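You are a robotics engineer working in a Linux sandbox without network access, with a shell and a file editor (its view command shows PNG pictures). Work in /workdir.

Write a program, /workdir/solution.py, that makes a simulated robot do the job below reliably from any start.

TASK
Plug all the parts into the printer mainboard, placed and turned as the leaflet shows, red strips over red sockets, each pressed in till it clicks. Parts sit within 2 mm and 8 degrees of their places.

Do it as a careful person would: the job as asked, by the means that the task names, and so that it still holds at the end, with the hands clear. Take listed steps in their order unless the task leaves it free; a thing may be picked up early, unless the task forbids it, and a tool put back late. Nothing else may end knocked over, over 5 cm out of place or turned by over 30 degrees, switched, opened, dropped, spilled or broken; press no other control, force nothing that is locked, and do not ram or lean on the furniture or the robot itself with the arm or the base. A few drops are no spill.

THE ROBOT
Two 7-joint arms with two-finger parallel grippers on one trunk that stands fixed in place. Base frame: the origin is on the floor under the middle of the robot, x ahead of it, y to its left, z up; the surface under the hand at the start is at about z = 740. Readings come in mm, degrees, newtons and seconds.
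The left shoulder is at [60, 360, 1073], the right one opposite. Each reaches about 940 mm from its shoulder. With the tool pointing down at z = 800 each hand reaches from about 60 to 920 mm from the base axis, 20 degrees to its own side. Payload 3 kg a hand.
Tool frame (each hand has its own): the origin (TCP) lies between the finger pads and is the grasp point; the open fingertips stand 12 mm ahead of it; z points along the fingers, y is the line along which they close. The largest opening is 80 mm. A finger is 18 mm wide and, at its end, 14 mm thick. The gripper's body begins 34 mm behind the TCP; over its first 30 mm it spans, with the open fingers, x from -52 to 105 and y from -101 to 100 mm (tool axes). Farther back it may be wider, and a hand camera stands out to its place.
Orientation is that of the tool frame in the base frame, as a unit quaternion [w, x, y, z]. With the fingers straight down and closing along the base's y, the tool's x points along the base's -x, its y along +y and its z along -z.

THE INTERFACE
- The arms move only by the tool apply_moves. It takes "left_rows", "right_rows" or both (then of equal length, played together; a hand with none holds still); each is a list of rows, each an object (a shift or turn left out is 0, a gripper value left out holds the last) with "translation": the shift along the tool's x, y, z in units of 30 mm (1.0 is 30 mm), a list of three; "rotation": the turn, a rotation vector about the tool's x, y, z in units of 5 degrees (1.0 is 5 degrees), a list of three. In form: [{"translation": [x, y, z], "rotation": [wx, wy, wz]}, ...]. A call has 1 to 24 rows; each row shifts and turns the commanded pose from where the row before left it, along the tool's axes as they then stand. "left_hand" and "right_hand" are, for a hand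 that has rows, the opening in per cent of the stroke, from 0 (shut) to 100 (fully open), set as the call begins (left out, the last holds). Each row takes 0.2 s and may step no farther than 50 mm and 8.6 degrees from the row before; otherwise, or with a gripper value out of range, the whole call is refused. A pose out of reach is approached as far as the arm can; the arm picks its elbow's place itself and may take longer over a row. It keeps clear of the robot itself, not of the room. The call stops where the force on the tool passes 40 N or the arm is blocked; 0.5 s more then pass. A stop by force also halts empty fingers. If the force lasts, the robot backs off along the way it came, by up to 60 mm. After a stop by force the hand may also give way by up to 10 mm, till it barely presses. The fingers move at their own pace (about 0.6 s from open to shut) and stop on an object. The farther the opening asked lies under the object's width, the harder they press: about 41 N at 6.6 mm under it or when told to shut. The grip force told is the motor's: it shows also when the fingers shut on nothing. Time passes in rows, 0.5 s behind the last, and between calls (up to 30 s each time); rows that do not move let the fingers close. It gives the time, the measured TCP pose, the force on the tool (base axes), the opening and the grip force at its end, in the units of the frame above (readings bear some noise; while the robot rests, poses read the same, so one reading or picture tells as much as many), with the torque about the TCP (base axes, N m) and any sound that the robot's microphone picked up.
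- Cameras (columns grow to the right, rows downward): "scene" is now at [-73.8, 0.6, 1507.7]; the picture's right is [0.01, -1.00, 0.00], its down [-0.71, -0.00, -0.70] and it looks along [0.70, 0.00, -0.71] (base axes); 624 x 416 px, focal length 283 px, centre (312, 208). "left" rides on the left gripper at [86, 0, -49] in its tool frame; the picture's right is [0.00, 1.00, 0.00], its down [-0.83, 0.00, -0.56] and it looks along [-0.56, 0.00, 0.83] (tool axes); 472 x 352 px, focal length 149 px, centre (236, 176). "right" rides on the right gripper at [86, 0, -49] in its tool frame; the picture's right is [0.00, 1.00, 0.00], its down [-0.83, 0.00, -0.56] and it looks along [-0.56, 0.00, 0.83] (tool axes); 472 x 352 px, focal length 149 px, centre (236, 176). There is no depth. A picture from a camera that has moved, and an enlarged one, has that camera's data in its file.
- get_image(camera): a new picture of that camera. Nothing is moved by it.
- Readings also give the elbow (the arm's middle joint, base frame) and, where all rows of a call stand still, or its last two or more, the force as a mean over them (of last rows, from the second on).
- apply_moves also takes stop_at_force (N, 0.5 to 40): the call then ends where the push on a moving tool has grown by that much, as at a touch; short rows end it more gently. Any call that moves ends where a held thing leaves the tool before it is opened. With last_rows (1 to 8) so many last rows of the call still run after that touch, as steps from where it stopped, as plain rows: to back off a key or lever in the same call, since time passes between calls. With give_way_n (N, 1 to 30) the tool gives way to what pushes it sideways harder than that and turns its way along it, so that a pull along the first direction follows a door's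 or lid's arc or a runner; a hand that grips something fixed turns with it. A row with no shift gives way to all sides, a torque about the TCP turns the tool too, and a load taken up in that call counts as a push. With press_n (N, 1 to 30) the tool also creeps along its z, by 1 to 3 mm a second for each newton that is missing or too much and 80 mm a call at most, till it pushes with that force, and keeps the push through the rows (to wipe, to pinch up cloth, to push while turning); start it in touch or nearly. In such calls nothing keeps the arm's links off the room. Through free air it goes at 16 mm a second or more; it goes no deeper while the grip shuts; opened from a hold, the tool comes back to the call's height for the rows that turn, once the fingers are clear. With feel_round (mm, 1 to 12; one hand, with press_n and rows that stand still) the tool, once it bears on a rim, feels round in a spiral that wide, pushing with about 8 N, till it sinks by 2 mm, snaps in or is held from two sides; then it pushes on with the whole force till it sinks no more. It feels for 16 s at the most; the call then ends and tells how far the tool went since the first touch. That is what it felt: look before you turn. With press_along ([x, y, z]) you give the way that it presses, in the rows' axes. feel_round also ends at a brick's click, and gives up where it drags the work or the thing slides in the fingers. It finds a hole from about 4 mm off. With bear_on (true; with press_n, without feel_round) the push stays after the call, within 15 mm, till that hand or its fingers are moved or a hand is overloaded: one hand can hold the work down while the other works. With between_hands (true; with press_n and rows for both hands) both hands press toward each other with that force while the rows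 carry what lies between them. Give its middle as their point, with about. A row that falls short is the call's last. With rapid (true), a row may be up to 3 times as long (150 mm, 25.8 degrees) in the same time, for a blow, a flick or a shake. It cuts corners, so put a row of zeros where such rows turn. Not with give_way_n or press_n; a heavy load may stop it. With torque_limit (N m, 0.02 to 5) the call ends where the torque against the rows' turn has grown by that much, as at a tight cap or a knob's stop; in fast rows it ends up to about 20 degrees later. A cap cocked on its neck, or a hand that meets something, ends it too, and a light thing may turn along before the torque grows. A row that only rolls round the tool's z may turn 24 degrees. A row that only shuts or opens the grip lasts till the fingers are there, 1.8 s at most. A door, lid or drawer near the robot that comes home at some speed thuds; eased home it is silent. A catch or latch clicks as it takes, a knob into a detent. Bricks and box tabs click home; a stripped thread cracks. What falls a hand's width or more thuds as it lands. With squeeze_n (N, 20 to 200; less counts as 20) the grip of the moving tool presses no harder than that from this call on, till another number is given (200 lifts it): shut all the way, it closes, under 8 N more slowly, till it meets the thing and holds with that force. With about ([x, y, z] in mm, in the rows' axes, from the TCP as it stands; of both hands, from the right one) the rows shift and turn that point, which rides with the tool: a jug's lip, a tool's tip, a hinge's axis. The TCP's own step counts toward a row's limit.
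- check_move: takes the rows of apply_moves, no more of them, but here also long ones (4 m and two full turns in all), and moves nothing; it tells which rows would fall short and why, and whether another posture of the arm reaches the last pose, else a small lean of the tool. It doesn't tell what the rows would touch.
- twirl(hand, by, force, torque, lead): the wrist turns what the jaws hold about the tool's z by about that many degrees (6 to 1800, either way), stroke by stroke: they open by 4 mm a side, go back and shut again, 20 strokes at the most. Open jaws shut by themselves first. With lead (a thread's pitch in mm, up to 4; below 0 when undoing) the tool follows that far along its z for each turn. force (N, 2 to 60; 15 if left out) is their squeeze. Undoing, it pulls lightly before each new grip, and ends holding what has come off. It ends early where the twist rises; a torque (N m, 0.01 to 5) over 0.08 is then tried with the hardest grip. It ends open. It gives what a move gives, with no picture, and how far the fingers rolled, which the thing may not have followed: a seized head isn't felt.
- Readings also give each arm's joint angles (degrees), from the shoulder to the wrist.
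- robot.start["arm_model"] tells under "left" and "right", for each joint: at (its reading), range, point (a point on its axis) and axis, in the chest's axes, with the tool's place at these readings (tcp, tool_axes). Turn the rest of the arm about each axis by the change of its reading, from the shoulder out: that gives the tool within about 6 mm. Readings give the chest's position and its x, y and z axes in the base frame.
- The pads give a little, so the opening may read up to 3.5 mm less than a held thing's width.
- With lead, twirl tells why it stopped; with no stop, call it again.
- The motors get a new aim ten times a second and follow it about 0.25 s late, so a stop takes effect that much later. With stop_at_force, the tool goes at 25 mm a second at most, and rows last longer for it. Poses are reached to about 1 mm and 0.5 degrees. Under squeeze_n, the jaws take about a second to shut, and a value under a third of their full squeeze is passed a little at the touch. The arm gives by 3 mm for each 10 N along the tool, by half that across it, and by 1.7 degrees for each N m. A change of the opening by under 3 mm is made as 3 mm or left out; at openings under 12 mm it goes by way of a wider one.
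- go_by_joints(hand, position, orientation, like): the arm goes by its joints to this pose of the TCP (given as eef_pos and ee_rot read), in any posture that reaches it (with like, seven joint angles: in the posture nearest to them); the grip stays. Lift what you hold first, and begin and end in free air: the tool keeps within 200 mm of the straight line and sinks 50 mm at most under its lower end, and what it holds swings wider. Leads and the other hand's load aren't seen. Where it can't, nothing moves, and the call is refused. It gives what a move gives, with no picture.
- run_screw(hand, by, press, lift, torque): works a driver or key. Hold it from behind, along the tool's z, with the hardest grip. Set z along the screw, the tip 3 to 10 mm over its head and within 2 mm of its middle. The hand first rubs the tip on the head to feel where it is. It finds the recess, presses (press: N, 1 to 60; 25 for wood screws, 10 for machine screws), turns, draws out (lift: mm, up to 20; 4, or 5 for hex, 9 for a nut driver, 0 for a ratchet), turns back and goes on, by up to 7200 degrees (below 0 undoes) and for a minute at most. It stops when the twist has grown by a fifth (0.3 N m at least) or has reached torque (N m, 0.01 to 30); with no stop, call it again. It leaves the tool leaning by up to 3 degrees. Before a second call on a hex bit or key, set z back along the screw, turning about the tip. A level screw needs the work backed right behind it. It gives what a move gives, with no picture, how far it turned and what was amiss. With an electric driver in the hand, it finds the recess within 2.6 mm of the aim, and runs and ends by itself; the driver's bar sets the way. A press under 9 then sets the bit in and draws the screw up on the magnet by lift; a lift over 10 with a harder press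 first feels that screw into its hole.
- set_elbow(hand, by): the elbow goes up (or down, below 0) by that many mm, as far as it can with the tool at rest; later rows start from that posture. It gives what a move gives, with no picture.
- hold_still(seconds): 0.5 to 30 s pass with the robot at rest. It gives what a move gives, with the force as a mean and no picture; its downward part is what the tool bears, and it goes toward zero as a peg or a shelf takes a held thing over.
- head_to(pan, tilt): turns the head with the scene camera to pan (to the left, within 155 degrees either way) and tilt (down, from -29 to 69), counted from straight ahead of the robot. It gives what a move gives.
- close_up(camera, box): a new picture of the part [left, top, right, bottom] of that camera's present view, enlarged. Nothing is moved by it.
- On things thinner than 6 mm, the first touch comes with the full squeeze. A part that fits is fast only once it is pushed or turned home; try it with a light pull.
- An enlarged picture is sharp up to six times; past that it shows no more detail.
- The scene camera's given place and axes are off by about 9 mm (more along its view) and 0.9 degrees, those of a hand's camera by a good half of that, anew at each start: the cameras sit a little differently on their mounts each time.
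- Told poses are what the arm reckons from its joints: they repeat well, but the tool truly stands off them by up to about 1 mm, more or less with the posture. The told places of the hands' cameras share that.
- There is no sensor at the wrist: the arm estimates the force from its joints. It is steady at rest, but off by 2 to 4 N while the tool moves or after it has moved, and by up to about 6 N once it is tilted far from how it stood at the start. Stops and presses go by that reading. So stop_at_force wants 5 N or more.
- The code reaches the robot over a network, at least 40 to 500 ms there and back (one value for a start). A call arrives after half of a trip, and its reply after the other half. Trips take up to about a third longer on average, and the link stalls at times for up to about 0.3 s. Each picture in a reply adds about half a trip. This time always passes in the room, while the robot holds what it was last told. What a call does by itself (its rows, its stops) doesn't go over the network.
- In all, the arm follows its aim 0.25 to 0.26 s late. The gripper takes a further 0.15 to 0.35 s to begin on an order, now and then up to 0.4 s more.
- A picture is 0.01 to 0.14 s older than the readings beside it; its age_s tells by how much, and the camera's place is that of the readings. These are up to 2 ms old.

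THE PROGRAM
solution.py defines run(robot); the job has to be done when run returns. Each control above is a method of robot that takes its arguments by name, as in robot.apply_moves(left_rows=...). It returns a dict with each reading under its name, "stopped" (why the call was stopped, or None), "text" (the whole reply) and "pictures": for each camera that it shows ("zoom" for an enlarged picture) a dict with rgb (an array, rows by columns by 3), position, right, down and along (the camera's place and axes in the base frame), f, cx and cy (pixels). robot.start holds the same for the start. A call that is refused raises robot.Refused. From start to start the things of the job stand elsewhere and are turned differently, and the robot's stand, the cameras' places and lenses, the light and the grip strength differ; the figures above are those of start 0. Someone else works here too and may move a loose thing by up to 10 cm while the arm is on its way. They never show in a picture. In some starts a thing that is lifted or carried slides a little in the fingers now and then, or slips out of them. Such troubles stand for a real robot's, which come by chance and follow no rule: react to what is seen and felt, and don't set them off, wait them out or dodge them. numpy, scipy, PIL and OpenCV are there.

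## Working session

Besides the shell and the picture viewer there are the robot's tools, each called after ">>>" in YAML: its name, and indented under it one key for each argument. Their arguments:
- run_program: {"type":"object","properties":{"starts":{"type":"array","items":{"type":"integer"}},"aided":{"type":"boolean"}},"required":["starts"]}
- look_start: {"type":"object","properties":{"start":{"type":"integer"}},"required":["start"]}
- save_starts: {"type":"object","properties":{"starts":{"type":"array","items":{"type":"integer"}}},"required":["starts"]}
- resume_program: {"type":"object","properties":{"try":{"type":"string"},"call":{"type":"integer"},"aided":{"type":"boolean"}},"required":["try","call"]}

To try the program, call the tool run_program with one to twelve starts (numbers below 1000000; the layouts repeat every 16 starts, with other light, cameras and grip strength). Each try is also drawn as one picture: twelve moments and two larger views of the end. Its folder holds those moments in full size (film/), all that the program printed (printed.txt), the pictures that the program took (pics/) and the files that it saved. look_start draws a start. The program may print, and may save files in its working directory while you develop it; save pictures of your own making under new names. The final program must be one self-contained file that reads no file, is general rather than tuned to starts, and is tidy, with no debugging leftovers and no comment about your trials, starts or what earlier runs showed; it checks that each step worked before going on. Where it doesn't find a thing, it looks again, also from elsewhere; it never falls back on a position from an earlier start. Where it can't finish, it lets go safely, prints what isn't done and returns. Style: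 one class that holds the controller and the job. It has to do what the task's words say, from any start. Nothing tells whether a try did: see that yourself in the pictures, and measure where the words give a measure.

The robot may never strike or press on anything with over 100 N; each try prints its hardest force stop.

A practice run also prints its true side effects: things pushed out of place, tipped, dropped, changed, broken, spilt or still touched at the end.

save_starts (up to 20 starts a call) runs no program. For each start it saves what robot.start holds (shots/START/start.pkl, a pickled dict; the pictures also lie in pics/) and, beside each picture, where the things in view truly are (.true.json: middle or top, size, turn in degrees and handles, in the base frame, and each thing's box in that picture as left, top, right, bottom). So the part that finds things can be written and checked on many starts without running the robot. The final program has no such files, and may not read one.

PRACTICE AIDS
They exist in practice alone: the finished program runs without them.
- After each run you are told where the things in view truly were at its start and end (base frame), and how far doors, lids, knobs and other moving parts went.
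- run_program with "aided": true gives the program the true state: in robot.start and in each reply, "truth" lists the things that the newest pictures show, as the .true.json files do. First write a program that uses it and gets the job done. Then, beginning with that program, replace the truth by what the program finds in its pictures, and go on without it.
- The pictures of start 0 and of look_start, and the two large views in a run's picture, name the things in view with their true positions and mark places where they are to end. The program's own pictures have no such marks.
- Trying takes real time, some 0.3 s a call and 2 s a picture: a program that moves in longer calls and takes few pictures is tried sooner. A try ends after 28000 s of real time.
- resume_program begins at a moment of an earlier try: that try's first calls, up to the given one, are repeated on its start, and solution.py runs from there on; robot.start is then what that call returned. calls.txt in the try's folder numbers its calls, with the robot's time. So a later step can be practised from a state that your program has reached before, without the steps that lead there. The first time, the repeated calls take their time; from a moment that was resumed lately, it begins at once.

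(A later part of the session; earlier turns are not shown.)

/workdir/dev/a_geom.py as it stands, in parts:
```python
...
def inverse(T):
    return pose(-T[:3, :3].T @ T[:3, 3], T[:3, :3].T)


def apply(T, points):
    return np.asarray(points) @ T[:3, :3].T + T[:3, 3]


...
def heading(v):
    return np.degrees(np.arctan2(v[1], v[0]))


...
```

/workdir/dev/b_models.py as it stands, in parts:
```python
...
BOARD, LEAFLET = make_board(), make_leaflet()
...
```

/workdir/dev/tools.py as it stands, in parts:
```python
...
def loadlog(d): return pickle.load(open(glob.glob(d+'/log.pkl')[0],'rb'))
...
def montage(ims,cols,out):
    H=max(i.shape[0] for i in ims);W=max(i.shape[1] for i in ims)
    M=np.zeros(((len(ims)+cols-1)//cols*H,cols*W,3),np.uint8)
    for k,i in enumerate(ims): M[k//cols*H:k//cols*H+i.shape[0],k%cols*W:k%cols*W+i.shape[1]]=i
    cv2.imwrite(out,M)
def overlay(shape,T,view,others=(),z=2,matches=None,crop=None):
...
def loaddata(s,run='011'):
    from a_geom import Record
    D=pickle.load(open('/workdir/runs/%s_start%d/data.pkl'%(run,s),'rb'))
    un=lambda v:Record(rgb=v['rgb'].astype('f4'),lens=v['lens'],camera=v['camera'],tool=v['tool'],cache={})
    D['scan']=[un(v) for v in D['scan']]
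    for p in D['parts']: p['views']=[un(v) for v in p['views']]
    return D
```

View /workdir/start0/pics/000_scene.png

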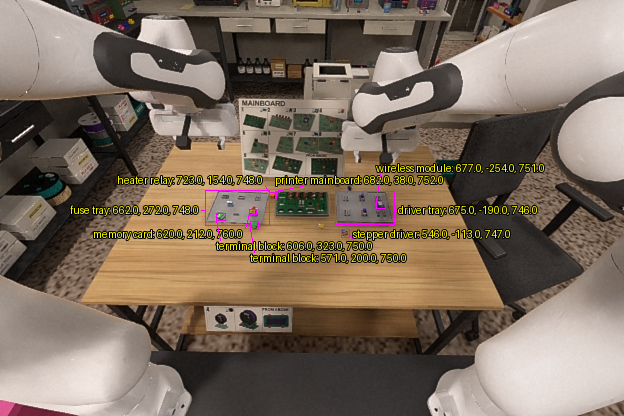

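```bash
cd /workdir && cut -c1-200 runs/010_start12/debug.txt | head -120; cat lst.py
```

```text
[1 0] PLAN stepper driver [637.19 -89.89 751.24] left direct 4 16.50 22.00 0 [ 0.   0.  17.4] [ 0.  0. -1.]
[4 8] again stepper driver 0.81 219.75 [ 0.73 -0.22 -0.18] [-0.25 -0.19  0.26]
[9 17] gripped 13.00 14.00 42.80 [0.1, 0.7, 2.7]
[11 20] in hand left stepper driver 0.74 204.31 13.00 [-0.36 -0.42  0.23] [0.26 0.52 0.16]
[13 22] in hand left stepper driver 0.72 201.90 13.00 [ 0.28 -0.08 -0.11] [-0.06 -0.86 -0.33]
[14 22] board 0.72 [ 0.01 -0.19 -0.54] [0.08 0.05 0.54]
[19 29] in hand left stepper driver 0.67 201.52 13.00 [0.09 0.04 0.03] [ 0.47 -0.5   0.84]
[20 29] board 0.66 [ 0.4   0.15 -0.  ] [ 0.04 -0.03  0.01]
[25 36] 0 [0.03 0.23 6.56] [-0.    0.15 -0.05] [-0.1, -0.1, -0.2] None [] []
[26 37] 1 [-0.37  0.23  5.76] [-0.    0.15 -0.05] [-0.4, 0.3, -0.7] None [] []
[27 38] 2 [-0.04  0.2   4.86] [-0.09  0.07 -0.04] [-0.6, -0.5, -0.8] None [] []
[28 39] 3 [0.01 0.25 4.86] [ 0.08 -0.09 -0.04] [-0.2, -2.5, 0.6] None [] []
[29 40] 4 [0.11 0.15 4.56] [ 0.08 -0.09 -0.04] [-0.7, -2.7, 1.9] None [] []
[30 42] 5 [-0.86 -0.19  1.36] [-0.    0.15 -0.05] [-0.8, -1.0, -0.6] None [] []
[31 43] 6 [-0.66 -0.09  0.86] [-0.    0.15 -0.05] [-1.2, -0.9, 0.3] None [] []
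[32 44] 7 [-0.74  0.04  0.76] [ 0.08  0.07 -0.05] [-1.1, -0.7, 2.8] None [] []
[33 45] 8 [-0.64  0.24  0.76] [ 0.08  0.07 -0.05] [-1.5, -0.3, 4.9] None [] []
[34 46] 9 [-0.64  0.24  0.66] [ 0.08  0.07 -0.05] [-3.0, 0.2, 7.0] None [] []
[35 48] 10 [-0.64  0.23  0.66] [0.08 0.07 0.12] [-4.0, 1.0, 9.3] None [] []
[36 49] 11 [-0.64  0.23  0.66] [0.08 0.07 0.12] [-4.8, 1.3, 11.7] None [] []
[37 50] 12 [-0.64  0.23  0.56] [0.08 0.07 0.12] [-5.8, 1.9, 13.6] None [] []
[38 51] 13 [-0.64  0.23  0.56] [0.08 0.07 0.12] [-6.4, 2.3, 15.6] None [] []
[39 52] 14 [-0.64  0.23  0.56] [0.08 0.07 0.12] [-6.5, 2.2, 15.6] None [] []
[40 53] 15 [-0.54  0.03 -0.54] [ 0.08  0.07 -0.05] [-7.1, 1.9, 16.0] None ['heard: snap'] []
[41 53] in hand left stepper driver 0.67 182.29 13.00 [ 0.38 -0.25 -0.18] [-0.18 -0.28  0.09]
[46 60] again stepper driver 0.77 251.18 [-0.37 -0.07 -0.97] [-0.14 -0.64 -0.24]
[46 60] PLAN stepper driver [712.87 -89.87 751.24] right direct 3 15.56 22.00 0 [ 0.   0.  17.4] [-0.  0. -1.]
[49 68] again stepper driver 0.77 239.35 [-0.79  0.24  0.32] [ 0.05  0.37 -0.13]
[56 79] gripped 13.00 14.00 42.90 [1.0, 0.6, 0.8]
[58 82] in hand right stepper driver 0.76 199.76 13.00 [ 0.56 -0.32  0.39] [-0.11 -0.36  0.02]
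[61 89] in hand right stepper driver 0.58 167.65 13.00 [ 1.54 -0.15  1.34] [-1.03  0.87  1.36]
[62 89] board 0.60 [-1.02  0.38  0.31] [ 0.05 -0.25 -0.48]
[67 96] in hand right stepper driver 0.65 174.60 13.00 [-2.28  0.22 -1.77] [ 0.98  0.03 -1.22]
[68 96] board 0.57 [-0.35 -0.2   0.15] [-0.14 -0.    0.03]
[73 103] 0 [-0.37  0.66  6.48] [-0.37  0.02  0.27] [-0.7, 0.3, 0.3] None [] []
[74 104] 1 [-0.58  0.75  5.68] [-0.37  0.02  0.27] [-0.1, 1.0, 0.2] None [] []
[75 105] 2 [-0.69  0.95  4.58] [-0.37  0.02  0.27] [-0.1, 0.2, 0.4] None [] []
[76 106] 3 [-0.98  0.54  3.88] [-0.37  0.02  0.27] [-0.8, 1.7, 0.7] None [] []
[77 107] 4 [-0.69  0.55  2.68] [-0.37  0.02  0.27] [-1.5, 2.2, 0.4] None [] []
[78 109] 5 [-0.19  0.61  2.08] [-0.53  0.02  0.26] [-0.9, 3.3, -0.6] None [] []
[79 110] 6 [-0.1   0.76  0.87] [-0.37  0.02  0.27] [0.1, 0.0, 0.4] None [] []
[80 111] 7 [-0.2   0.75  0.47] [-0.37  0.02  0.27] [0.3, 0.0, 1.9] None [] []
[81 112] 8 [-0.3   0.85  0.47] [-0.37  0.02  0.18] [-0.5, -0.8, 4.5] None [] []
[82 113] 9 [-0.5   0.85  0.38] [-0.37  0.02  0.18] [-1.3, -1.4, 6.2] None [] []
[83 115] 10 [-0.5   0.85  0.38] [-0.37  0.02  0.18] [-2.4, -2.5, 8.2] None [] []
[84 116] 11 [-0.5   0.85  0.38] [-0.37  0.02  0.18] [-3.0, -3.0, 10.0] None [] []
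[85 117] 12 [-0.6   0.85  0.38] [-0.37  0.02  0.18] [-3.7, -3.5, 11.5] None [] []
[86 118] 13 [-0.6   0.85  0.38] [-0.37  0.02  0.18] [-4.9, -4.3, 13.6] None [] []
[87 119] 14 [-0.6   1.05  0.28] [-0.37  0.02  0.18] [-5.5, -4.9, 15.2] None [] []
[88 120] 15 [-0.48  1.02 -0.73] [-0.12  0.27  0.19] [-10.3, -9.5, 28.2] None ['heard: snap'] []
[89 120] in hand right stepper driver 0.45 101.85 13.00 [-0.05  0.28  0.07] [-0.67  0.35  0.17]
[94 128] again stepper driver 0.63 241.02 [-0.18  1.45 -1.04] [0.04 1.08 0.14]
[94 128] PLAN stepper driver [495.06  12.68 747.91] right pass 2 10.36 28.40 0 [ 3.65 -0.   -8.21] [-0.91  0.    0.41]
[96 133] again stepper driver 0.73 174.08 [ 0.88 -0.17 -0.17] [0.08 2.02 0.3 ]
[103 144] gripped 19.40 20.40 42.50 [1.6, 0.8, -0.8]
[105 146] in hand right stepper driver 0.67 122.94 19.40 [ 0.02 -0.15 -0.47] [-0.15 -0.78  0.25]
[107 151] in hand right stepper driver 0.67 -74.23 19.40 [-1.13 -0.04  0.52] [-0.02 -0.96 -0.14]
[107 151] pass 22.00 0.61 10.00
[109 157] again stepper driver 0.64 206.43 [0.22 0.28 0.03] [-0.01 -0.17  0.06]
[116 168] taken 13.00 14.00 [1.6, -2.1, -1.0] [2.0, -0.1, -0.1]
[122 180] in hand left stepper driver 0.67 202.56 13.00 [ 0.07 -0.2   0.17] [ 0.36 -0.41  0.66]
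[123 180] board 0.75 [ 0.7   1.72 -0.33] [-0.03  0.21  0.79]
[128 186] in hand left stepper driver 0.67 194.32 13.00 [0.12 0.15 0.04] [-0.03 -0.66  0.09]
[129 186] board 0.72 [-0.03 -0.23 -0.47] [ 0.13 -0.09  0.08]
[134 193] 0 [-0.15  0.08  6.76] [-0.14 -0.05 -0.11] [-0.7, -0.6, -0.6] None [] []
[135 194] 1 [-0.06  0.28  5.86] [-0.14 -0.05 -0.11] [-0.7, -1.1, -0.4] None [] []
[136 196] 2 [0.24 0.08 4.96] [-0.14 -0.05 -0.11] [-0.8, -2.2, 0.8] None [] []
[137 197] 3 [0.19 0.08 4.96] [-0.14 -0.21 -0.11] [-0.1, -3.5, 2.2] None [] []
[138 198] 4 [-0.66 -0.03  2.46] [-0.14 -0.05 -0.11] [-1.0, -1.4, -0.2] None [] []
[139 199] 5 [-0.16  0.07  1.66] [-0.14 -0.05 -0.11] [-0.7, -1.0, 0.1] None [] []
[140 200] 6 [-0.06 -0.03  0.96] [-0.14 -0.05 -0.11] [-0.7, -0.4, 1.3] None [] []
[141 202] 7 [-0.06  0.07  0.86] [-0.14 -0.05 -0.11] [-1.0, -0.4, 2.9] None [] []
[142 203] 8 [-0.06  0.17  0.86] [-0.14 -0.05 -0.11] [-2.2, 0.2, 5.1] None [] []
[143 204] 9 [-0.06  0.17  0.86] [-0.14 -0.05 -0.11] [-2.8, 0.4, 7.3] None [] []
[144 205] 10 [-0.06  0.17  0.76] [-0.14 -0.05 -0.11] [-4.1, 0.7, 9.3] None [] []
[145 206] 11 [-0.06  0.17  0.76] [-0.14 -0.05  0.05] [-4.7, 0.9, 11.7] None [] []
[146 207] 12 [-0.06  0.17  0.76] [-0.14 -0.05  0.05] [-5.9, 1.3, 13.6] None [] []
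[147 209] 13 [-0.06  0.17  0.66] [-0.14 -0.05  0.05] [-6.6, 1.8, 15.8] None [] []
[148 210] 14 [-0.06  0.22  0.66] [ 0.02 -0.05  0.05] [-7.6, 2.1, 17.7] None [] []
[149 211] 15 [0.04 0.22 0.66] [ 0.02 -0.05  0.05] [-8.5, 2.3, 19.8] None [] []
[150 212] 16 [-0.29  0.49 -0.34] [ 0.27 -0.29  0.05] [-11.4, 2.6, 35.3] None ['heard: snap'] []
[151 212] in hand left stepper driver 0.62 186.65 13.00 [ 0.17 -0.37  0.08] [-0.42 -0.68 -0.12]
[156 220] again stepper driver 0.75 231.56 [-0.88 -0.43 -0.19] [ 0.23 -0.63  0.04]
[156 220] PLAN wireless module [559.64 -64.28 745.87] left direct 5 12.61 42.00 0 [ 0.  0. 10.] [ 0.  0. -1.]
[158 223] again wireless module 0.69 366.65 [ 0.17  0.6  -0.55] [-0.05 -0.12  0.3 ]
[164 234] gripped 33.00 34.00 43.80 [-0.2, -0.3, 0.5]
[166 236] in hand left wireless module 0.75 170.93 33.00 [-0.51 -0.07  0.13] [0.34 0.35 0.4 ]
[168 240] in hand left wireless module 0.68 225.64 33.00 [-0.14  0.08  0.1 ] [0.46 0.18 0.32]
[169 240] board 0.64 [-1.88 -0.9   0.15] [-0.13  0.1   0.17]
[174 246] in hand left wireless module 0.71 226.28 33.00 [ 0.33 -0.03 -0.2 ] [-0.16 -0.11 -0.14]
[175 246] board 0.64 [-0.07  0.09  0.15] [ 0.09 -0.04 -0.19]
[180 253] 0 [-0.37  0.53  6.97] [0.1  0.07 0.03] [-0.6, 0.5, -0.4] None [] []
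[181 254] 1 [-0.37  0.53  6.47] [ 0.1   0.07 -0.13] [-1.0, 0.0, 1.1] None [] []
[182 256] 2 [-0.27  0.53  6.37] [ 0.1   0.07 -0.13] [-1.1, -0.1, 2.3] None [] []
[183 257] 3 [-0.28  0.63  5.47] [ 0.1   0.07 -0.13] [-0.5, -0.5, 3.0] None [] []
[184 258] 4 [-0.28  0.73  5.17] [ 0.1   0.07 -0.13] [-0.9, -0.3, 4.3] None [] []
[185 259] 5 [-0.38  0.63  4.77] [0.1  0.07 0.03] [-1.8, 0.1, 6.8] None [] []
[186 260] 6 [-0.39  0.54  4.67] [0.18 0.15 0.03] [-1.1, 0.7, 9.3] None [] []
[187 261] 7 [-0.29  0.54  4.57] [0.18 0.15 0.03] [-1.8, 1.2, 11.4] None [] []
[188 263] 8 [-0.29  0.54  4.37] [0.18 0.15 0.11] [-2.6, 1.4, 13.5] None [] []
[189 264] 9 [-0.29  0.54  4.27] [0.18 0.15 0.11] [-6.1, 1.8, 17.2] None [] []
[190 265] 10 [-0.29  0.54  4.27] [0.18 0.15 0.11] [-5.5, 1.7, 16.8] None [] []
[191 266] 11 [-0.3   0.32  2.87] [0.1  0.23 0.03] [-5.6, 1.6, 16.3] None [] []
[192 267] 12 [-0.3   0.32  2.57] [0.1  0.23 0.03] [-6.3, 1.9, 17.7] None [] []
[193 268] 13 [ 0.02  0.77 -0.93] [0.42 0.07 0.19] [-9.5, 6.5, 30.4] None ['heard: snap'] []
[194 268] in hand left wireless module 0.65 244.02 32.80 [-0.04 -0.01  0.58] [ 0.14  0.11 -0.08]
[199 276] again wireless module 0.65 391.00 [-0.49  0.05  0.  ] [ 0.25 -0.21 -0.25]
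[199 276] no plan terminal block
[199 276] no plan yellow fuse
[199 276] PLAN blue fuse [676.87 420.55 752.28] left direct 10 15.84 13.50 0 [ 0.  0. 14.] [ 0.  0. -1.]
Traceback (most recent call last):
  File "solution.py", line 1327, in run
    (experiment if 'experiment' in globals() else Assembly.run)(STATE.job)
    ~~~~~~~~~~~~~~~~~~~~~~~~~~~~~~~~~~~~~~~~~~~~~~~~~~~~~~~~~~~^^^^^^^^^^^
  File "solution.py", line 1339, in experiment
    for k in (DRIVER,DRIVER,DRIVER,WIRELESS,TERMINAL,FUSES[0],FUSES[1],CARD): self.do_step(k)
                                                                              ~~~~~~~~~~~~^^^
  File "solution.py", line 1269, in do_step
    self.pick(plan.hand, plan.part, plan.grasp)
    ~~~~~~~~~^^^^^^^^^^^^^^^^^^^^^^^^^^^^^^^^^^
import json,pickle,sys
for s in range(16):
    seen={}
    for c in ['scene','left','right']:
        d=json.load(open(f'shots/{s}/pics/000_{c}.true.json'))
        for t in d['things']:
            seen[(t['name'],tuple(t['centre']))]=t
    st=pickle.load(open(f'shots/{s}/start.pkl','rb'))
    print('--',s,st['left_eef_pos'],st['right_eef_pos'],st['chest position'],st['head pan, tilt'],[st['pictures'][c]['f'] for c in ['scene','left','right']])
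    for k in sorted(seen):
        t=seen[k]
        print('  ',t['name'][:9],[int(x) for x in t['centre']],int(t['yaw']),t['tilt'],[int(x) for x in t['foot_top_z']], {a:b for a,b in t.items() if a not in('name','centre','size','yaw','tilt','foot_top_z','box')} or '', t['size'] if t['name']=='leaflet' else '')
```

```bash
cd /workdir && python3 - <<'E'
import sys; sys.path.insert(0,'dev')
from tools import *
L=loadlog('runs/010_start12')
for n,k,o in L:
    if o.get('heard'): print(o['text']); print({a:b for a,b in o.items() if a not in('text','pictures')}); break
D=loaddata(35)
for e in D['truth']: print(e)
E
```

```text
time: 53.4
left_eef_pos: [651.8, 89.0, 777.7]
left_ee_rot: [-0.01, 0.717, 0.697, 0.004]
left_wrist_force: [-7.1, 1.9, 16.0]
left_wrist_torque: [0.05, -0.07, -0.06]
left_grip_width: 13.0
left_grasp_force: 42.5
left_joint angles: [7.9, 44.7, 18.0, 100.7, -21.7, 38.9, -53.3]
left_elbow: [332.0, 297.0, 1241.9]
right_eef_pos: [399.0, -469.5, 910.7]
right_ee_rot: [0.0, 0.258, 0.966, 0.002]
right_wrist_force: [-0.2, 1.0, -0.1]
right_wrist_torque: [0.03, 0.07, 0.04]
right_grip_width: 80.0
right_grasp_force: 0.0
right_joint angles: [-3.5, -15.9, -16.2, 163.4, -7.8, 32.3, 17.4]
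right_elbow: [48.0, -382.1, 1399.0]
left joints allow a turn about the tool's z of: [170.0, -210.0]
chest position: [-0.3, -0.0, 1073.1]
chest axes: [[1.0, 0.0, 0.0005], [0.0, 1.0, 0.0], [-0.0005, 0.0, 1.0]]
head pan, tilt: [15.6, 48.0]
heard: snap
{'stopped': None, 'time': 53.4, 'left_eef_pos': [651.8, 89.0, 777.7], 'left_ee_rot': [-0.01, 0.717, 0.697, 0.004], 'left_wrist_force': [-7.1, 1.9, 16.0], 'left_wrist_torque': [0.05, -0.07, -0.06], 'left_grip_width': 13.0, 'left_grasp_force': 42.5, 'left_joint angles': [7.9, 44.7, 18.0, 100.7, -21.7, 38.9, -53.3], 'left_elbow': [332.0, 297.0, 1241.9], 'right_eef_pos': [399.0, -469.5, 910.7], 'right_ee_rot': [0.0, 0.258, 0.966, 0.002], 'right_wrist_force': [-0.2, 1.0, -0.1], 'right_wrist_torque': [0.03, 0.07, 0.04], 'right_grip_width': 80.0, 'right_grasp_force': 0.0, 'right_joint angles': [-3.5, -15.9, -16.2, 163.4, -7.8, 32.3, 17.4], 'right_elbow': [48.0, -382.1, 1399.0], "left joints allow a turn about the tool's z of": [170.0, -210.0], 'chest position': [-0.3, -0.0, 1073.1], 'chest axes': [[1.0, 0.0, 0.0005], [0.0, 1.0, 0.0], [-0.0005, 0.0, 1.0]], 'head pan, tilt': [15.6, 48.0], 'heard': 'snap'}
{'name': 'printer mainboard', 'centre': [614.0, 61.0, 752.0], 'size': [196.0, 126.0, 24.0], 'yaw': -88.0, 'tilt': 0, 'foot_top_z': [740.0, 764.0]}
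{'name': 'stepper driver', 'centre': [718.0, -49.0, 747.0], 'size': [16.0, 20.0, 22.0], 'yaw': 25.0, 'tilt': 105, 'foot_top_z': [737.0, 758.0]}
{'name': 'stepper driver', 'centre': [663.0, -190.0, 757.0], 'size': [16.0, 20.0, 22.0], 'yaw': 90.0, 'tilt': 0, 'foot_top_z': [746.0, 768.0]}
{'name': 'stepper driver', 'centre': [805.0, -173.0, 747.0], 'size': [16.0, 20.0, 22.0], 'yaw': 116.0, 'tilt': 105, 'foot_top_z': [737.0, 758.0]}
{'name': 'stepper driver', 'centre': [480.0, -145.0, 747.0], 'size': [16.0, 20.0, 22.0], 'yaw': -45.0, 'tilt': 105, 'foot_top_z': [737.0, 758.0]}
{'name': 'stepper driver', 'centre': [587.0, -190.0, 757.0], 'size': [16.0, 20.0, 22.0], 'yaw': -90.0, 'tilt': 0, 'foot_top_z': [746.0, 768.0]}
{'name': 'wireless module', 'centre': [751.0, -285.0, 747.0], 'size': [26.0, 34.0, 13.0], 'yaw': -5.0, 'tilt': 0, 'foot_top_z': [740.0, 753.0]}
{'name': 'heater relay', 'centre': [724.0, 397.0, 748.0], 'size': [16.0, 20.0, 22.0], 'yaw': 173.0, 'tilt': 90, 'foot_top_z': [740.0, 755.0]}
{'name': 'memory card', 'centre': [576.0, 219.0, 760.0], 'size': [24.0, 2.0, 32.0], 'yaw': -92.0, 'tilt': 0, 'foot_top_z': [744.0, 776.0]}
{'name': 'terminal block', 'centre': [471.0, 242.0, 746.0], 'size': [20.0, 13.0, 24.0], 'yaw': 115.0, 'tilt': 90, 'foot_top_z': [740.0, 753.0]}
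{'name': 'terminal block', 'centre': [429.0, 298.0, 746.0], 'size': [20.0, 13.0, 24.0], 'yaw': -154.0, 'tilt': 90, 'foot_top_z': [740.0, 753.0]}
{'name': 'blade fuse', 'centre': [456.0, -73.0, 742.0], 'size': [19.0, 6.0, 19.0], 'yaw': 122.0, 'tilt': 87, 'foot_top_z': [739.0, 746.0]}
{'name': 'blade fuse', 'centre': [621.0, 311.0, 756.0], 'size': [19.0, 6.0, 19.0], 'yaw': -92.0, 'tilt': 0, 'foot_top_z': [746.0, 765.0]}
{'name': 'driver tray', 'centre': [625.0, -190.0, 746.0], 'size': [200.0, 160.0, 12.0], 'yaw': -90.0, 'tilt': 0, 'foot_top_z': [740.0, 752.0]}
{'name': 'fuse tray', 'centre': [618.0, 280.0, 748.0], 'size': [200.0, 160.0, 16.0], 'yaw': -92.0, 'tilt': 0, 'foot_top_z': [740.0, 756.0]}
{'name': 'leaflet', 'centre': [861.0, 71.0, 873.0], 'size': [420.0, 193.0, 265.0], 'yaw': -94.0, 'tilt': 0, 'foot_top_z': [740.0, 1005.0]}
{'name': 'blade fuse', 'centre': [817.0, 311.0, 742.0], 'size': [19.0, 6.0, 19.0], 'yaw': -91.0, 'tilt': 87, 'foot_top_z': [739.0, 746.0]}
```

```bash
cd /workdir/dev && python3 - <<'E'
from evalrec import *
for s in range(32,44):
    D=loaddata(s); F=dict(D['fixtures']); 
    e=[e for e in D['truth'] if e['name']=='leaflet'][0]; T=F['leaflet']
    print(s,apply(inverse(T),e['centre']),round(heading(T[:,0])-e['yaw'],1),e['size'], 'parts near:',[(p['name'][:5],apply(inverse(T),p['centre'])[:2].round()) for p in D['truth'] if p['name'] not in('leaflet',) and 'tray' not in p['name'] and apply(inverse(T),p['centre'])[1]>-70])
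D=loaddata(35); T=dict(D['fixtures'])['leaflet']
ims=[]
for p in D['parts']:
    if apply(inverse(T),p['truth']['centre'])[1]>0:
        ims+= [overlay(LEAFLET.shape,T,v,z=1) for v in p['views']]
ims+=[overlay(LEAFLET.shape,T,D['scan'][k],z=1) for k in (2,5)]
montage(ims,3,'/tmp/m.png')
E
grep -n "fuse\|card" -A0 /workdir/runs/010_start1/debug.txt | cut -c1-150 | head -30
```

```text
32 [  1.29  98.24 133.17] 0.7 [420.0, 193.0, 265.0] parts near: [('stepp', array([228., -62.])), ('stepp', array([179., -42.]))]
33 [  1.35  97.59 132.8 ] -0.2 [420.0, 193.0, 265.0] parts near: [('stepp', array([-46., -63.])), ('heate', array([-295.,    0.])), ('termi', array([-113.,  -43.])), ('termi', array([-380.,  -29.]))]
34 [  0.17  97.13 133.15] 0.1 [420.0, 193.0, 265.0] parts near: [('stepp', array([291.,  50.])), ('wirel', array([108., -41.])), ('termi', array([-243.,   99.])), ('blade', array([-120.,  -54.])), ('blade', array([-263.,   42.]))]
35 [  1.09  96.53 132.68] 1.0 [420.0, 193.0, 265.0] parts near: [('stepp', array([128., -40.])), ('stepp', array([248.,  53.])), ('wirel', array([362.,   5.])), ('heate', array([-317.,  -57.])), ('blade', array([-236.,   40.]))]
36 [  0.31  96.18 132.92] 0.1 [420.0, 193.0, 265.0] parts near: [('stepp', array([290.,  27.])), ('heate', array([-17., -44.])), ('termi', array([-288.,   33.])), ('blade', array([-105.,  -69.]))]
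37 [ -1.9   96.46 133.03] 0.3 [420.0, 193.0, 265.0] parts near: [('heate', array([-238.,  -57.])), ('termi', array([-373.,   -3.])), ('blade', array([-311.,    8.]))]
38 [  1.91  97.73 133.23] 0.7 [420.0, 193.0, 265.0] parts near: [('stepp', array([330., -16.])), ('termi', array([-300.,   82.]))]
39 [ -0.49  96.16 132.42] 0.2 [420.0, 193.0, 265.0] parts near: [('stepp', array([  9., -54.])), ('heate', array([-271.,   -3.])), ('termi', array([-328.,  -59.])), ('blade', array([-144.,  -38.]))]
40 [  2.53  96.81 133.09] 0.0 [420.0, 193.0, 265.0] parts near: [('stepp', array([276., -46.])), ('heate', array([-342.,  -51.])), ('termi', array([-370.,   38.])), ('blade', array([-95., -69.]))]
41 [  1.51  97.05 132.27] 0.1 [420.0, 193.0, 265.0] parts near: [('wirel', array([258.,  96.])), ('termi', array([-258.,   -8.])), ('blade', array([-149.,  -47.]))]
42 [  0.45  97.07 133.06] -0.1 [420.0, 193.0, 265.0] parts near: [('stepp', array([-127.,  -42.])), ('heate', array([-275.,  -65.]))]
43 [ -0.64  96.88 133.35] -0.4 [420.0, 193.0, 265.0] parts near: [('heate', array([ 15., -69.])), ('blade', array([-178.,  -62.]))]
115:[219 300] PLAN yellow fuse [485.91 155.84 742.24] right pass 9 7.58 26.70 7.01 [ -0.   -11.01  -3.9 ] [0. 1. 0.]
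116:[221 302] again yellow fuse 0.63 170.23 [ 0.58  0.34 -0.83] [ 0.21 -1.17 -0.4 ]
--
118:[230 316] in hand right yellow fuse 0.64 62.87 17.40 [ 0.17 -0.82 -1.1 ] [-0.1  -1.27  0.63]
119:[232 318] in hand right yellow fuse 0.54 20.05 17.40 [ 0.05 -0.05 -0.16] [0.06 0.24 0.02]
--
121:[234 322] again yellow fuse 0.58 71.93 [0.79 0.12 0.74] [ 0.15  0.13 -0.7 ]
--
123:[247 345] in hand left yellow fuse 0.67 8.51 4.40 [-1.47 -0.01  0.83] [ 0.18  0.96 -0.55]
--
125:[253 351] in hand left yellow fuse 0.62 11.47 4.40 [-0.51 -0.06  0.34] [-0.13  0.28  0.05]
--
140:[272 371] in hand left yellow fuse 0.60 13.40 4.40 [ 0.51 -0.25 -0.21] [-1.92 -0.07  0.26]
141:[277 376] again yellow fuse 0.58 83.38 [-0.65  0.71  0.24] [-0.03 -0.05 -0.21]
142:[277 376] PLAN blue fuse [627.25 321.96 752.5 ] left direct 10 15.58 13.50 0 [ 0.  0. 14.] [ 0.  0. -1.]
143:[279 379] again blue fuse 0.58 82.84 [-0.31  0.04  0.86] [-0.88 -0.31 -0.02]
--
145:[288 392] in hand left blue fuse 0.64 15.30 4.40 [ 0.91 -0.   -0.24] [-0.5  -0.33 -0.89]
146:[290 395] in hand left blue fuse 0.69 13.60 4.40 [-0.44  0.09  0.33] [ 0.55 -0.09  0.69]
--
148:[296 401] in hand left blue fuse 0.68 14.42 4.40 [ 0.22  0.11 -0.22] [-0.01  0.25  0.63]
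--
163:[315 421] in hand left blue fuse 0.58 17.87 4.40 [-2.24 -0.5   1.31] [-1.02  0.72 -0.97]
164:[320 427] again blue fuse 0.55 114.02 [-0.43 -0.34  0.36] [ 0.49 -0.14 -0.89]
165:[320 427] PLAN memory card [585.07 228.94 755.44] left direct 12 15.86 12.00 0 [ 0.   -0.02 17.  ] [ 0.  0. -1.]
166:[322 430] again memory card 0.84 8.30 [ 0.38 -0.08  0.59] [ 0.13 -0.11 -0.1 ]
--
168:[331 443] in hand left memory card 0.84 12.16 1.50 [ 0.23 -0.21 -0.06] [ 0.26 -0.09 -0.78]
169:[333 446] in hand left memory card 0.61 22.90 1.50 [-0.34 -0.22 -0.85] [ 0.48 -0.54 -1.02]
--
```

View /tmp/m.png

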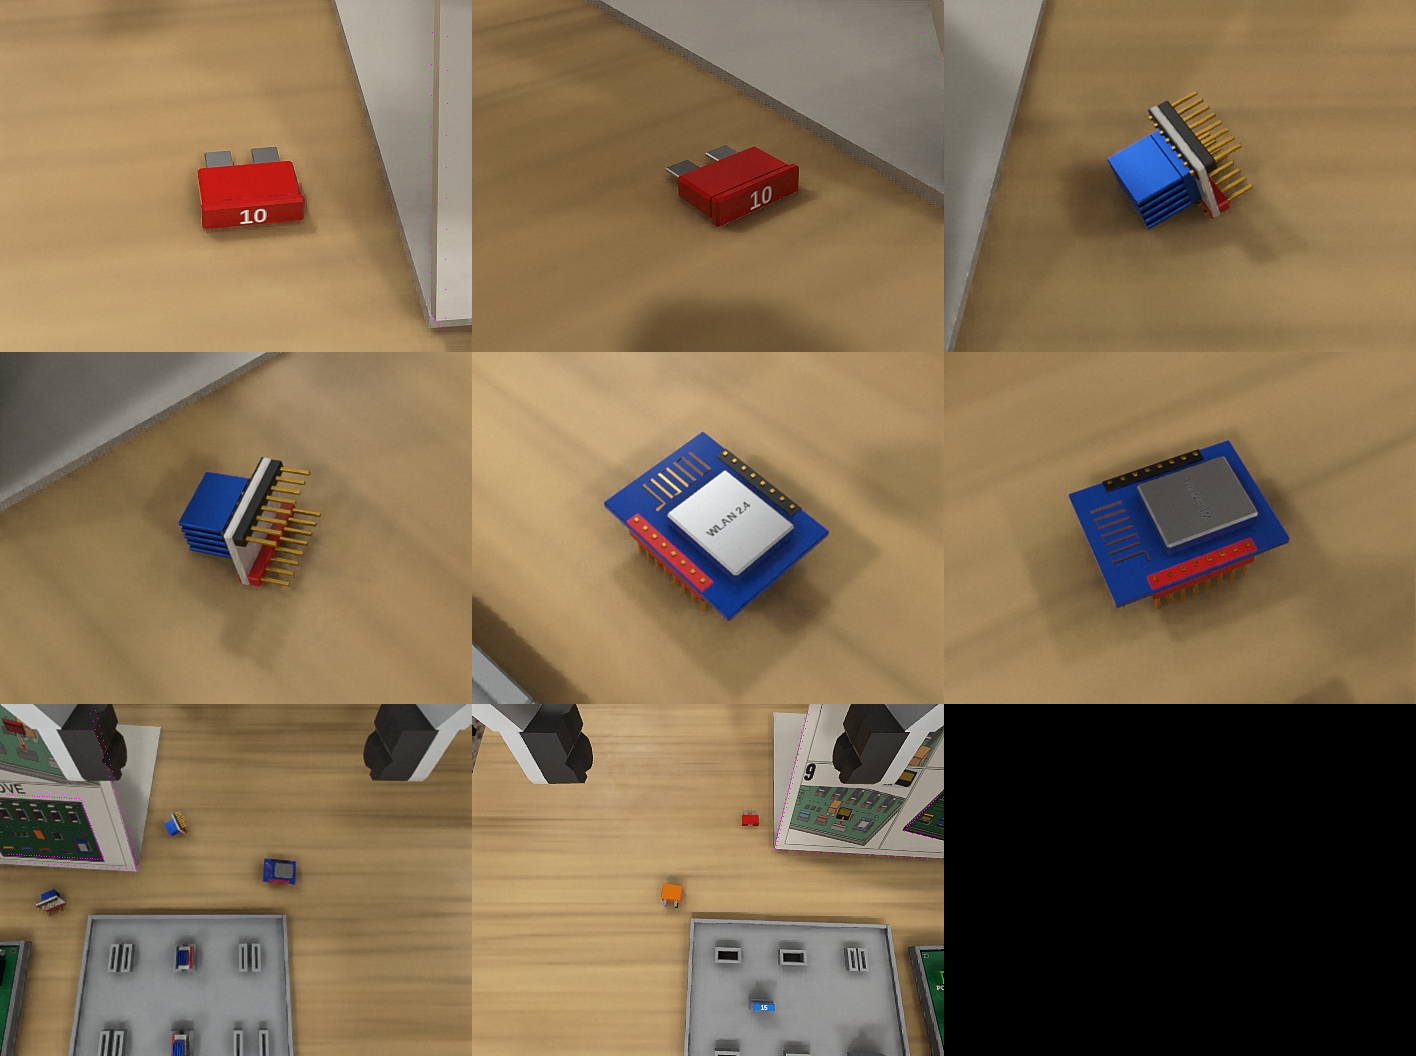

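```bash
cd /workdir && sed -n '125,141p;149,163p;170,200p' runs/010_start1/debug.txt | cut -c1-130
```

```text
[253 351] in hand left yellow fuse 0.62 11.47 4.40 [-0.51 -0.06  0.34] [-0.13  0.28  0.05]
[254 351] board 0.59 [-0.   -0.19 -0.16] [ 0.05 -0.02  0.02]
[259 357] 0 [-0.37  0.18  8.  ] [-0.14 -0.07 -0.31] [-0.2, -0.4, 1.4] None [] []
[260 358] 1 [-0.47  0.08  7.3 ] [-0.14 -0.07 -0.31] [-0.6, -0.4, 2.6] None [] []
[261 359] 2 [-0.47  0.08  6.9 ] [-0.14 -0.07 -0.31] [-1.0, -0.2, 4.2] None [] []
[262 361] 3 [-0.17 -0.01  6.19] [-0.14 -0.07 -0.31] [-1.3, -0.2, 5.4] None [] []
[263 362] 4 [-0.17 -0.02  5.89] [-0.14 -0.07 -0.31] [-1.7, 0.2, 6.5] None [] []
[264 363] 5 [-0.28  0.28  5.39] [-0.14 -0.07 -0.31] [-2.5, 0.7, 8.3] None [] []
[265 364] 6 [-0.28  0.38  5.09] [-0.14 -0.07 -0.31] [-3.2, 1.2, 10.6] None [] []
[266 365] 7 [-0.18  0.38  5.09] [ 0.19 -0.07 -0.15] [-1.2, 1.5, 11.1] None [] []
[267 366] 8 [-0.18  0.38  4.99] [ 0.19 -0.07 -0.15] [-1.7, 2.0, 12.9] None [] []
[268 367] 9 [-0.18  0.38  4.99] [ 0.19 -0.07 -0.15] [-2.6, 2.5, 15.4] None [] []
[269 368] 10 [-0.42  0.7   3.8 ] [ 0.27  0.02 -0.14] [-2.8, 2.3, 15.3] None [] []
[270 370] 11 [-0.42  0.8   3.8 ] [ 0.27  0.02 -0.14] [-3.4, 2.7, 17.3] None [] []
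[271 371] 12 [-0.1   0.23  0.2 ] [ 0.34  0.26 -0.31] [-1.1, -0.3, 2.2] stopped in row 2 (left hand): the force on the tool passed 
[272 371] in hand left yellow fuse 0.60 13.40 4.40 [ 0.51 -0.25 -0.21] [-1.92 -0.07  0.26]
[277 376] again yellow fuse 0.58 83.38 [-0.65  0.71  0.24] [-0.03 -0.05 -0.21]
[297 401] board 0.62 [0.15 0.1  0.07] [0.03 0.11 0.07]
[302 408] 0 [ 0.04 -0.43  7.43] [ 0.06 -0.37  0.09] [-1.0, -0.8, 1.2] None [] []
[303 409] 1 [ 0.03 -0.13  6.83] [ 0.06 -0.37  0.09] [-0.7, -0.7, 1.5] None [] []
[304 410] 2 [ 0.13 -0.13  6.43] [ 0.06 -0.37  0.09] [-1.1, -0.8, 2.7] None [] []
[305 411] 3 [ 0.03 -0.33  6.13] [ 0.06 -0.37  0.09] [-1.2, -0.7, 3.6] None [] []
[306 412] 4 [ 0.23 -0.23  5.53] [ 0.06 -0.37  0.09] [-2.1, -0.1, 5.6] None [] []
[307 414] 5 [ 0.23 -0.23  5.03] [ 0.06 -0.37  0.09] [-2.8, 0.2, 7.3] None [] []
[308 415] 6 [ 0.19 -0.23  5.03] [ 0.05 -0.21  0.09] [-3.3, 0.6, 8.7] None [] []
[309 416] 7 [ 0.29 -0.33  4.63] [ 0.05 -0.21  0.09] [-3.9, 0.8, 10.2] None [] []
[310 417] 8 [ 0.33 -0.23  4.43] [ 0.06 -0.37  0.09] [-4.8, 1.4, 12.8] None [] []
[311 418] 9 [ 0.33 -0.19  4.43] [ 0.22 -0.37  0.09] [-5.8, 2.2, 15.8] None [] []
[312 419] 10 [ 0.32 -0.09  4.43] [ 0.22 -0.37  0.09] [-5.7, 2.2, 15.4] None [] []
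[313 420] 11 [0.08 0.06 2.33] [ 0.05 -0.21  0.09] [-5.6, 1.6, 14.3] None [] []
[314 421] 12 [ 0.38 -0.13 -0.57] [ 0.05 -0.21  0.09] [-4.0, 1.0, 10.9] None ['heard: snap'] []
[315 421] in hand left blue fuse 0.58 17.87 4.40 [-2.24 -0.5   1.31] [-1.02  0.72 -0.97]
[334 446] board 0.70 [ 0.48  0.88 -0.45] [ 0.04 -0.06  0.16]
[339 452] in hand left memory card 0.59 24.24 1.50 [0.09 0.09 0.7 ] [-0.02 -1.64  0.48]
[340 452] board 0.62 [-0.35  0.33  0.15] [-0.08  0.02 -0.12]
[345 458] 0 [ 1.01  0.32 14.05] [-0.07  0.14 -0.04] [-0.5, -0.3, 0.8] None [] []
[346 459] 1 [ 0.92  0.02 13.25] [-0.07  0.14 -0.04] [-0.9, 0.6, 3.9] None [] []
[347 460] 2 [ 0.52 -0.3  11.25] [-0.07  0.14 -0.04] [-0.9, -0.2, 1.6] None [] []
[348 462] 3 [ 0.52 -0.3  10.75] [-0.07  0.14 -0.04] [-0.7, -0.1, 2.5] None [] []
[349 463] 4 [ 0.82 -0.19 10.15] [-0.07  0.14 -0.04] [-0.9, 0.0, 3.1] None [] []
[350 464] 5 [ 0.59 -0.12  8.75] [-0.16  0.22  0.05] [-0.7, -0.2, 2.7] None [] []
[351 465] 6 [ 0.59 -0.12  8.65] [-0.16  0.22 -0.04] [-1.0, -0.1, 3.6] None [] []
[352 466] 7 [ 0.59 -0.22  7.95] [-0.16  0.22  0.05] [-1.5, 0.4, 4.2] None [] []
[353 467] 8 [ 0.52 -0.2   7.85] [-0.07  0.14 -0.04] [-1.9, 0.7, 5.2] None [] []
[354 468] 9 [0.61 0.1  7.25] [-0.07  0.14 -0.04] [-2.4, 1.2, 7.3] None [] []
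[355 470] 10 [ 0.51 -0.2   6.45] [-0.07  0.14 -0.04] [-3.2, 1.2, 8.6] None [] []
[356 471] 11 [ 0.51 -0.    6.35] [-0.07  0.14 -0.04] [-3.5, 1.5, 9.6] None [] []
[357 472] 12 [0.5  0.2  5.65] [-0.07  0.14 -0.04] [-4.1, 1.8, 10.6] None [] []
[358 473] 13 [0.5  0.2  4.65] [-0.07  0.14 -0.04] [-4.3, 2.0, 10.2] None [] []
[359 474] 14 [0.49 0.39 3.05] [-0.07  0.14 -0.04] [-4.2, 1.7, 9.3] None ['heard: snap'] []
[360 474] in hand left memory card 0.55 42.04 1.50 [-0.27 -0.38 -0.13] [-1.52  0.49 -0.5 ]
[365 480] again memory card 0.67 23.58 [0.57 0.01 0.48] [0.43 0.16 0.36]
```

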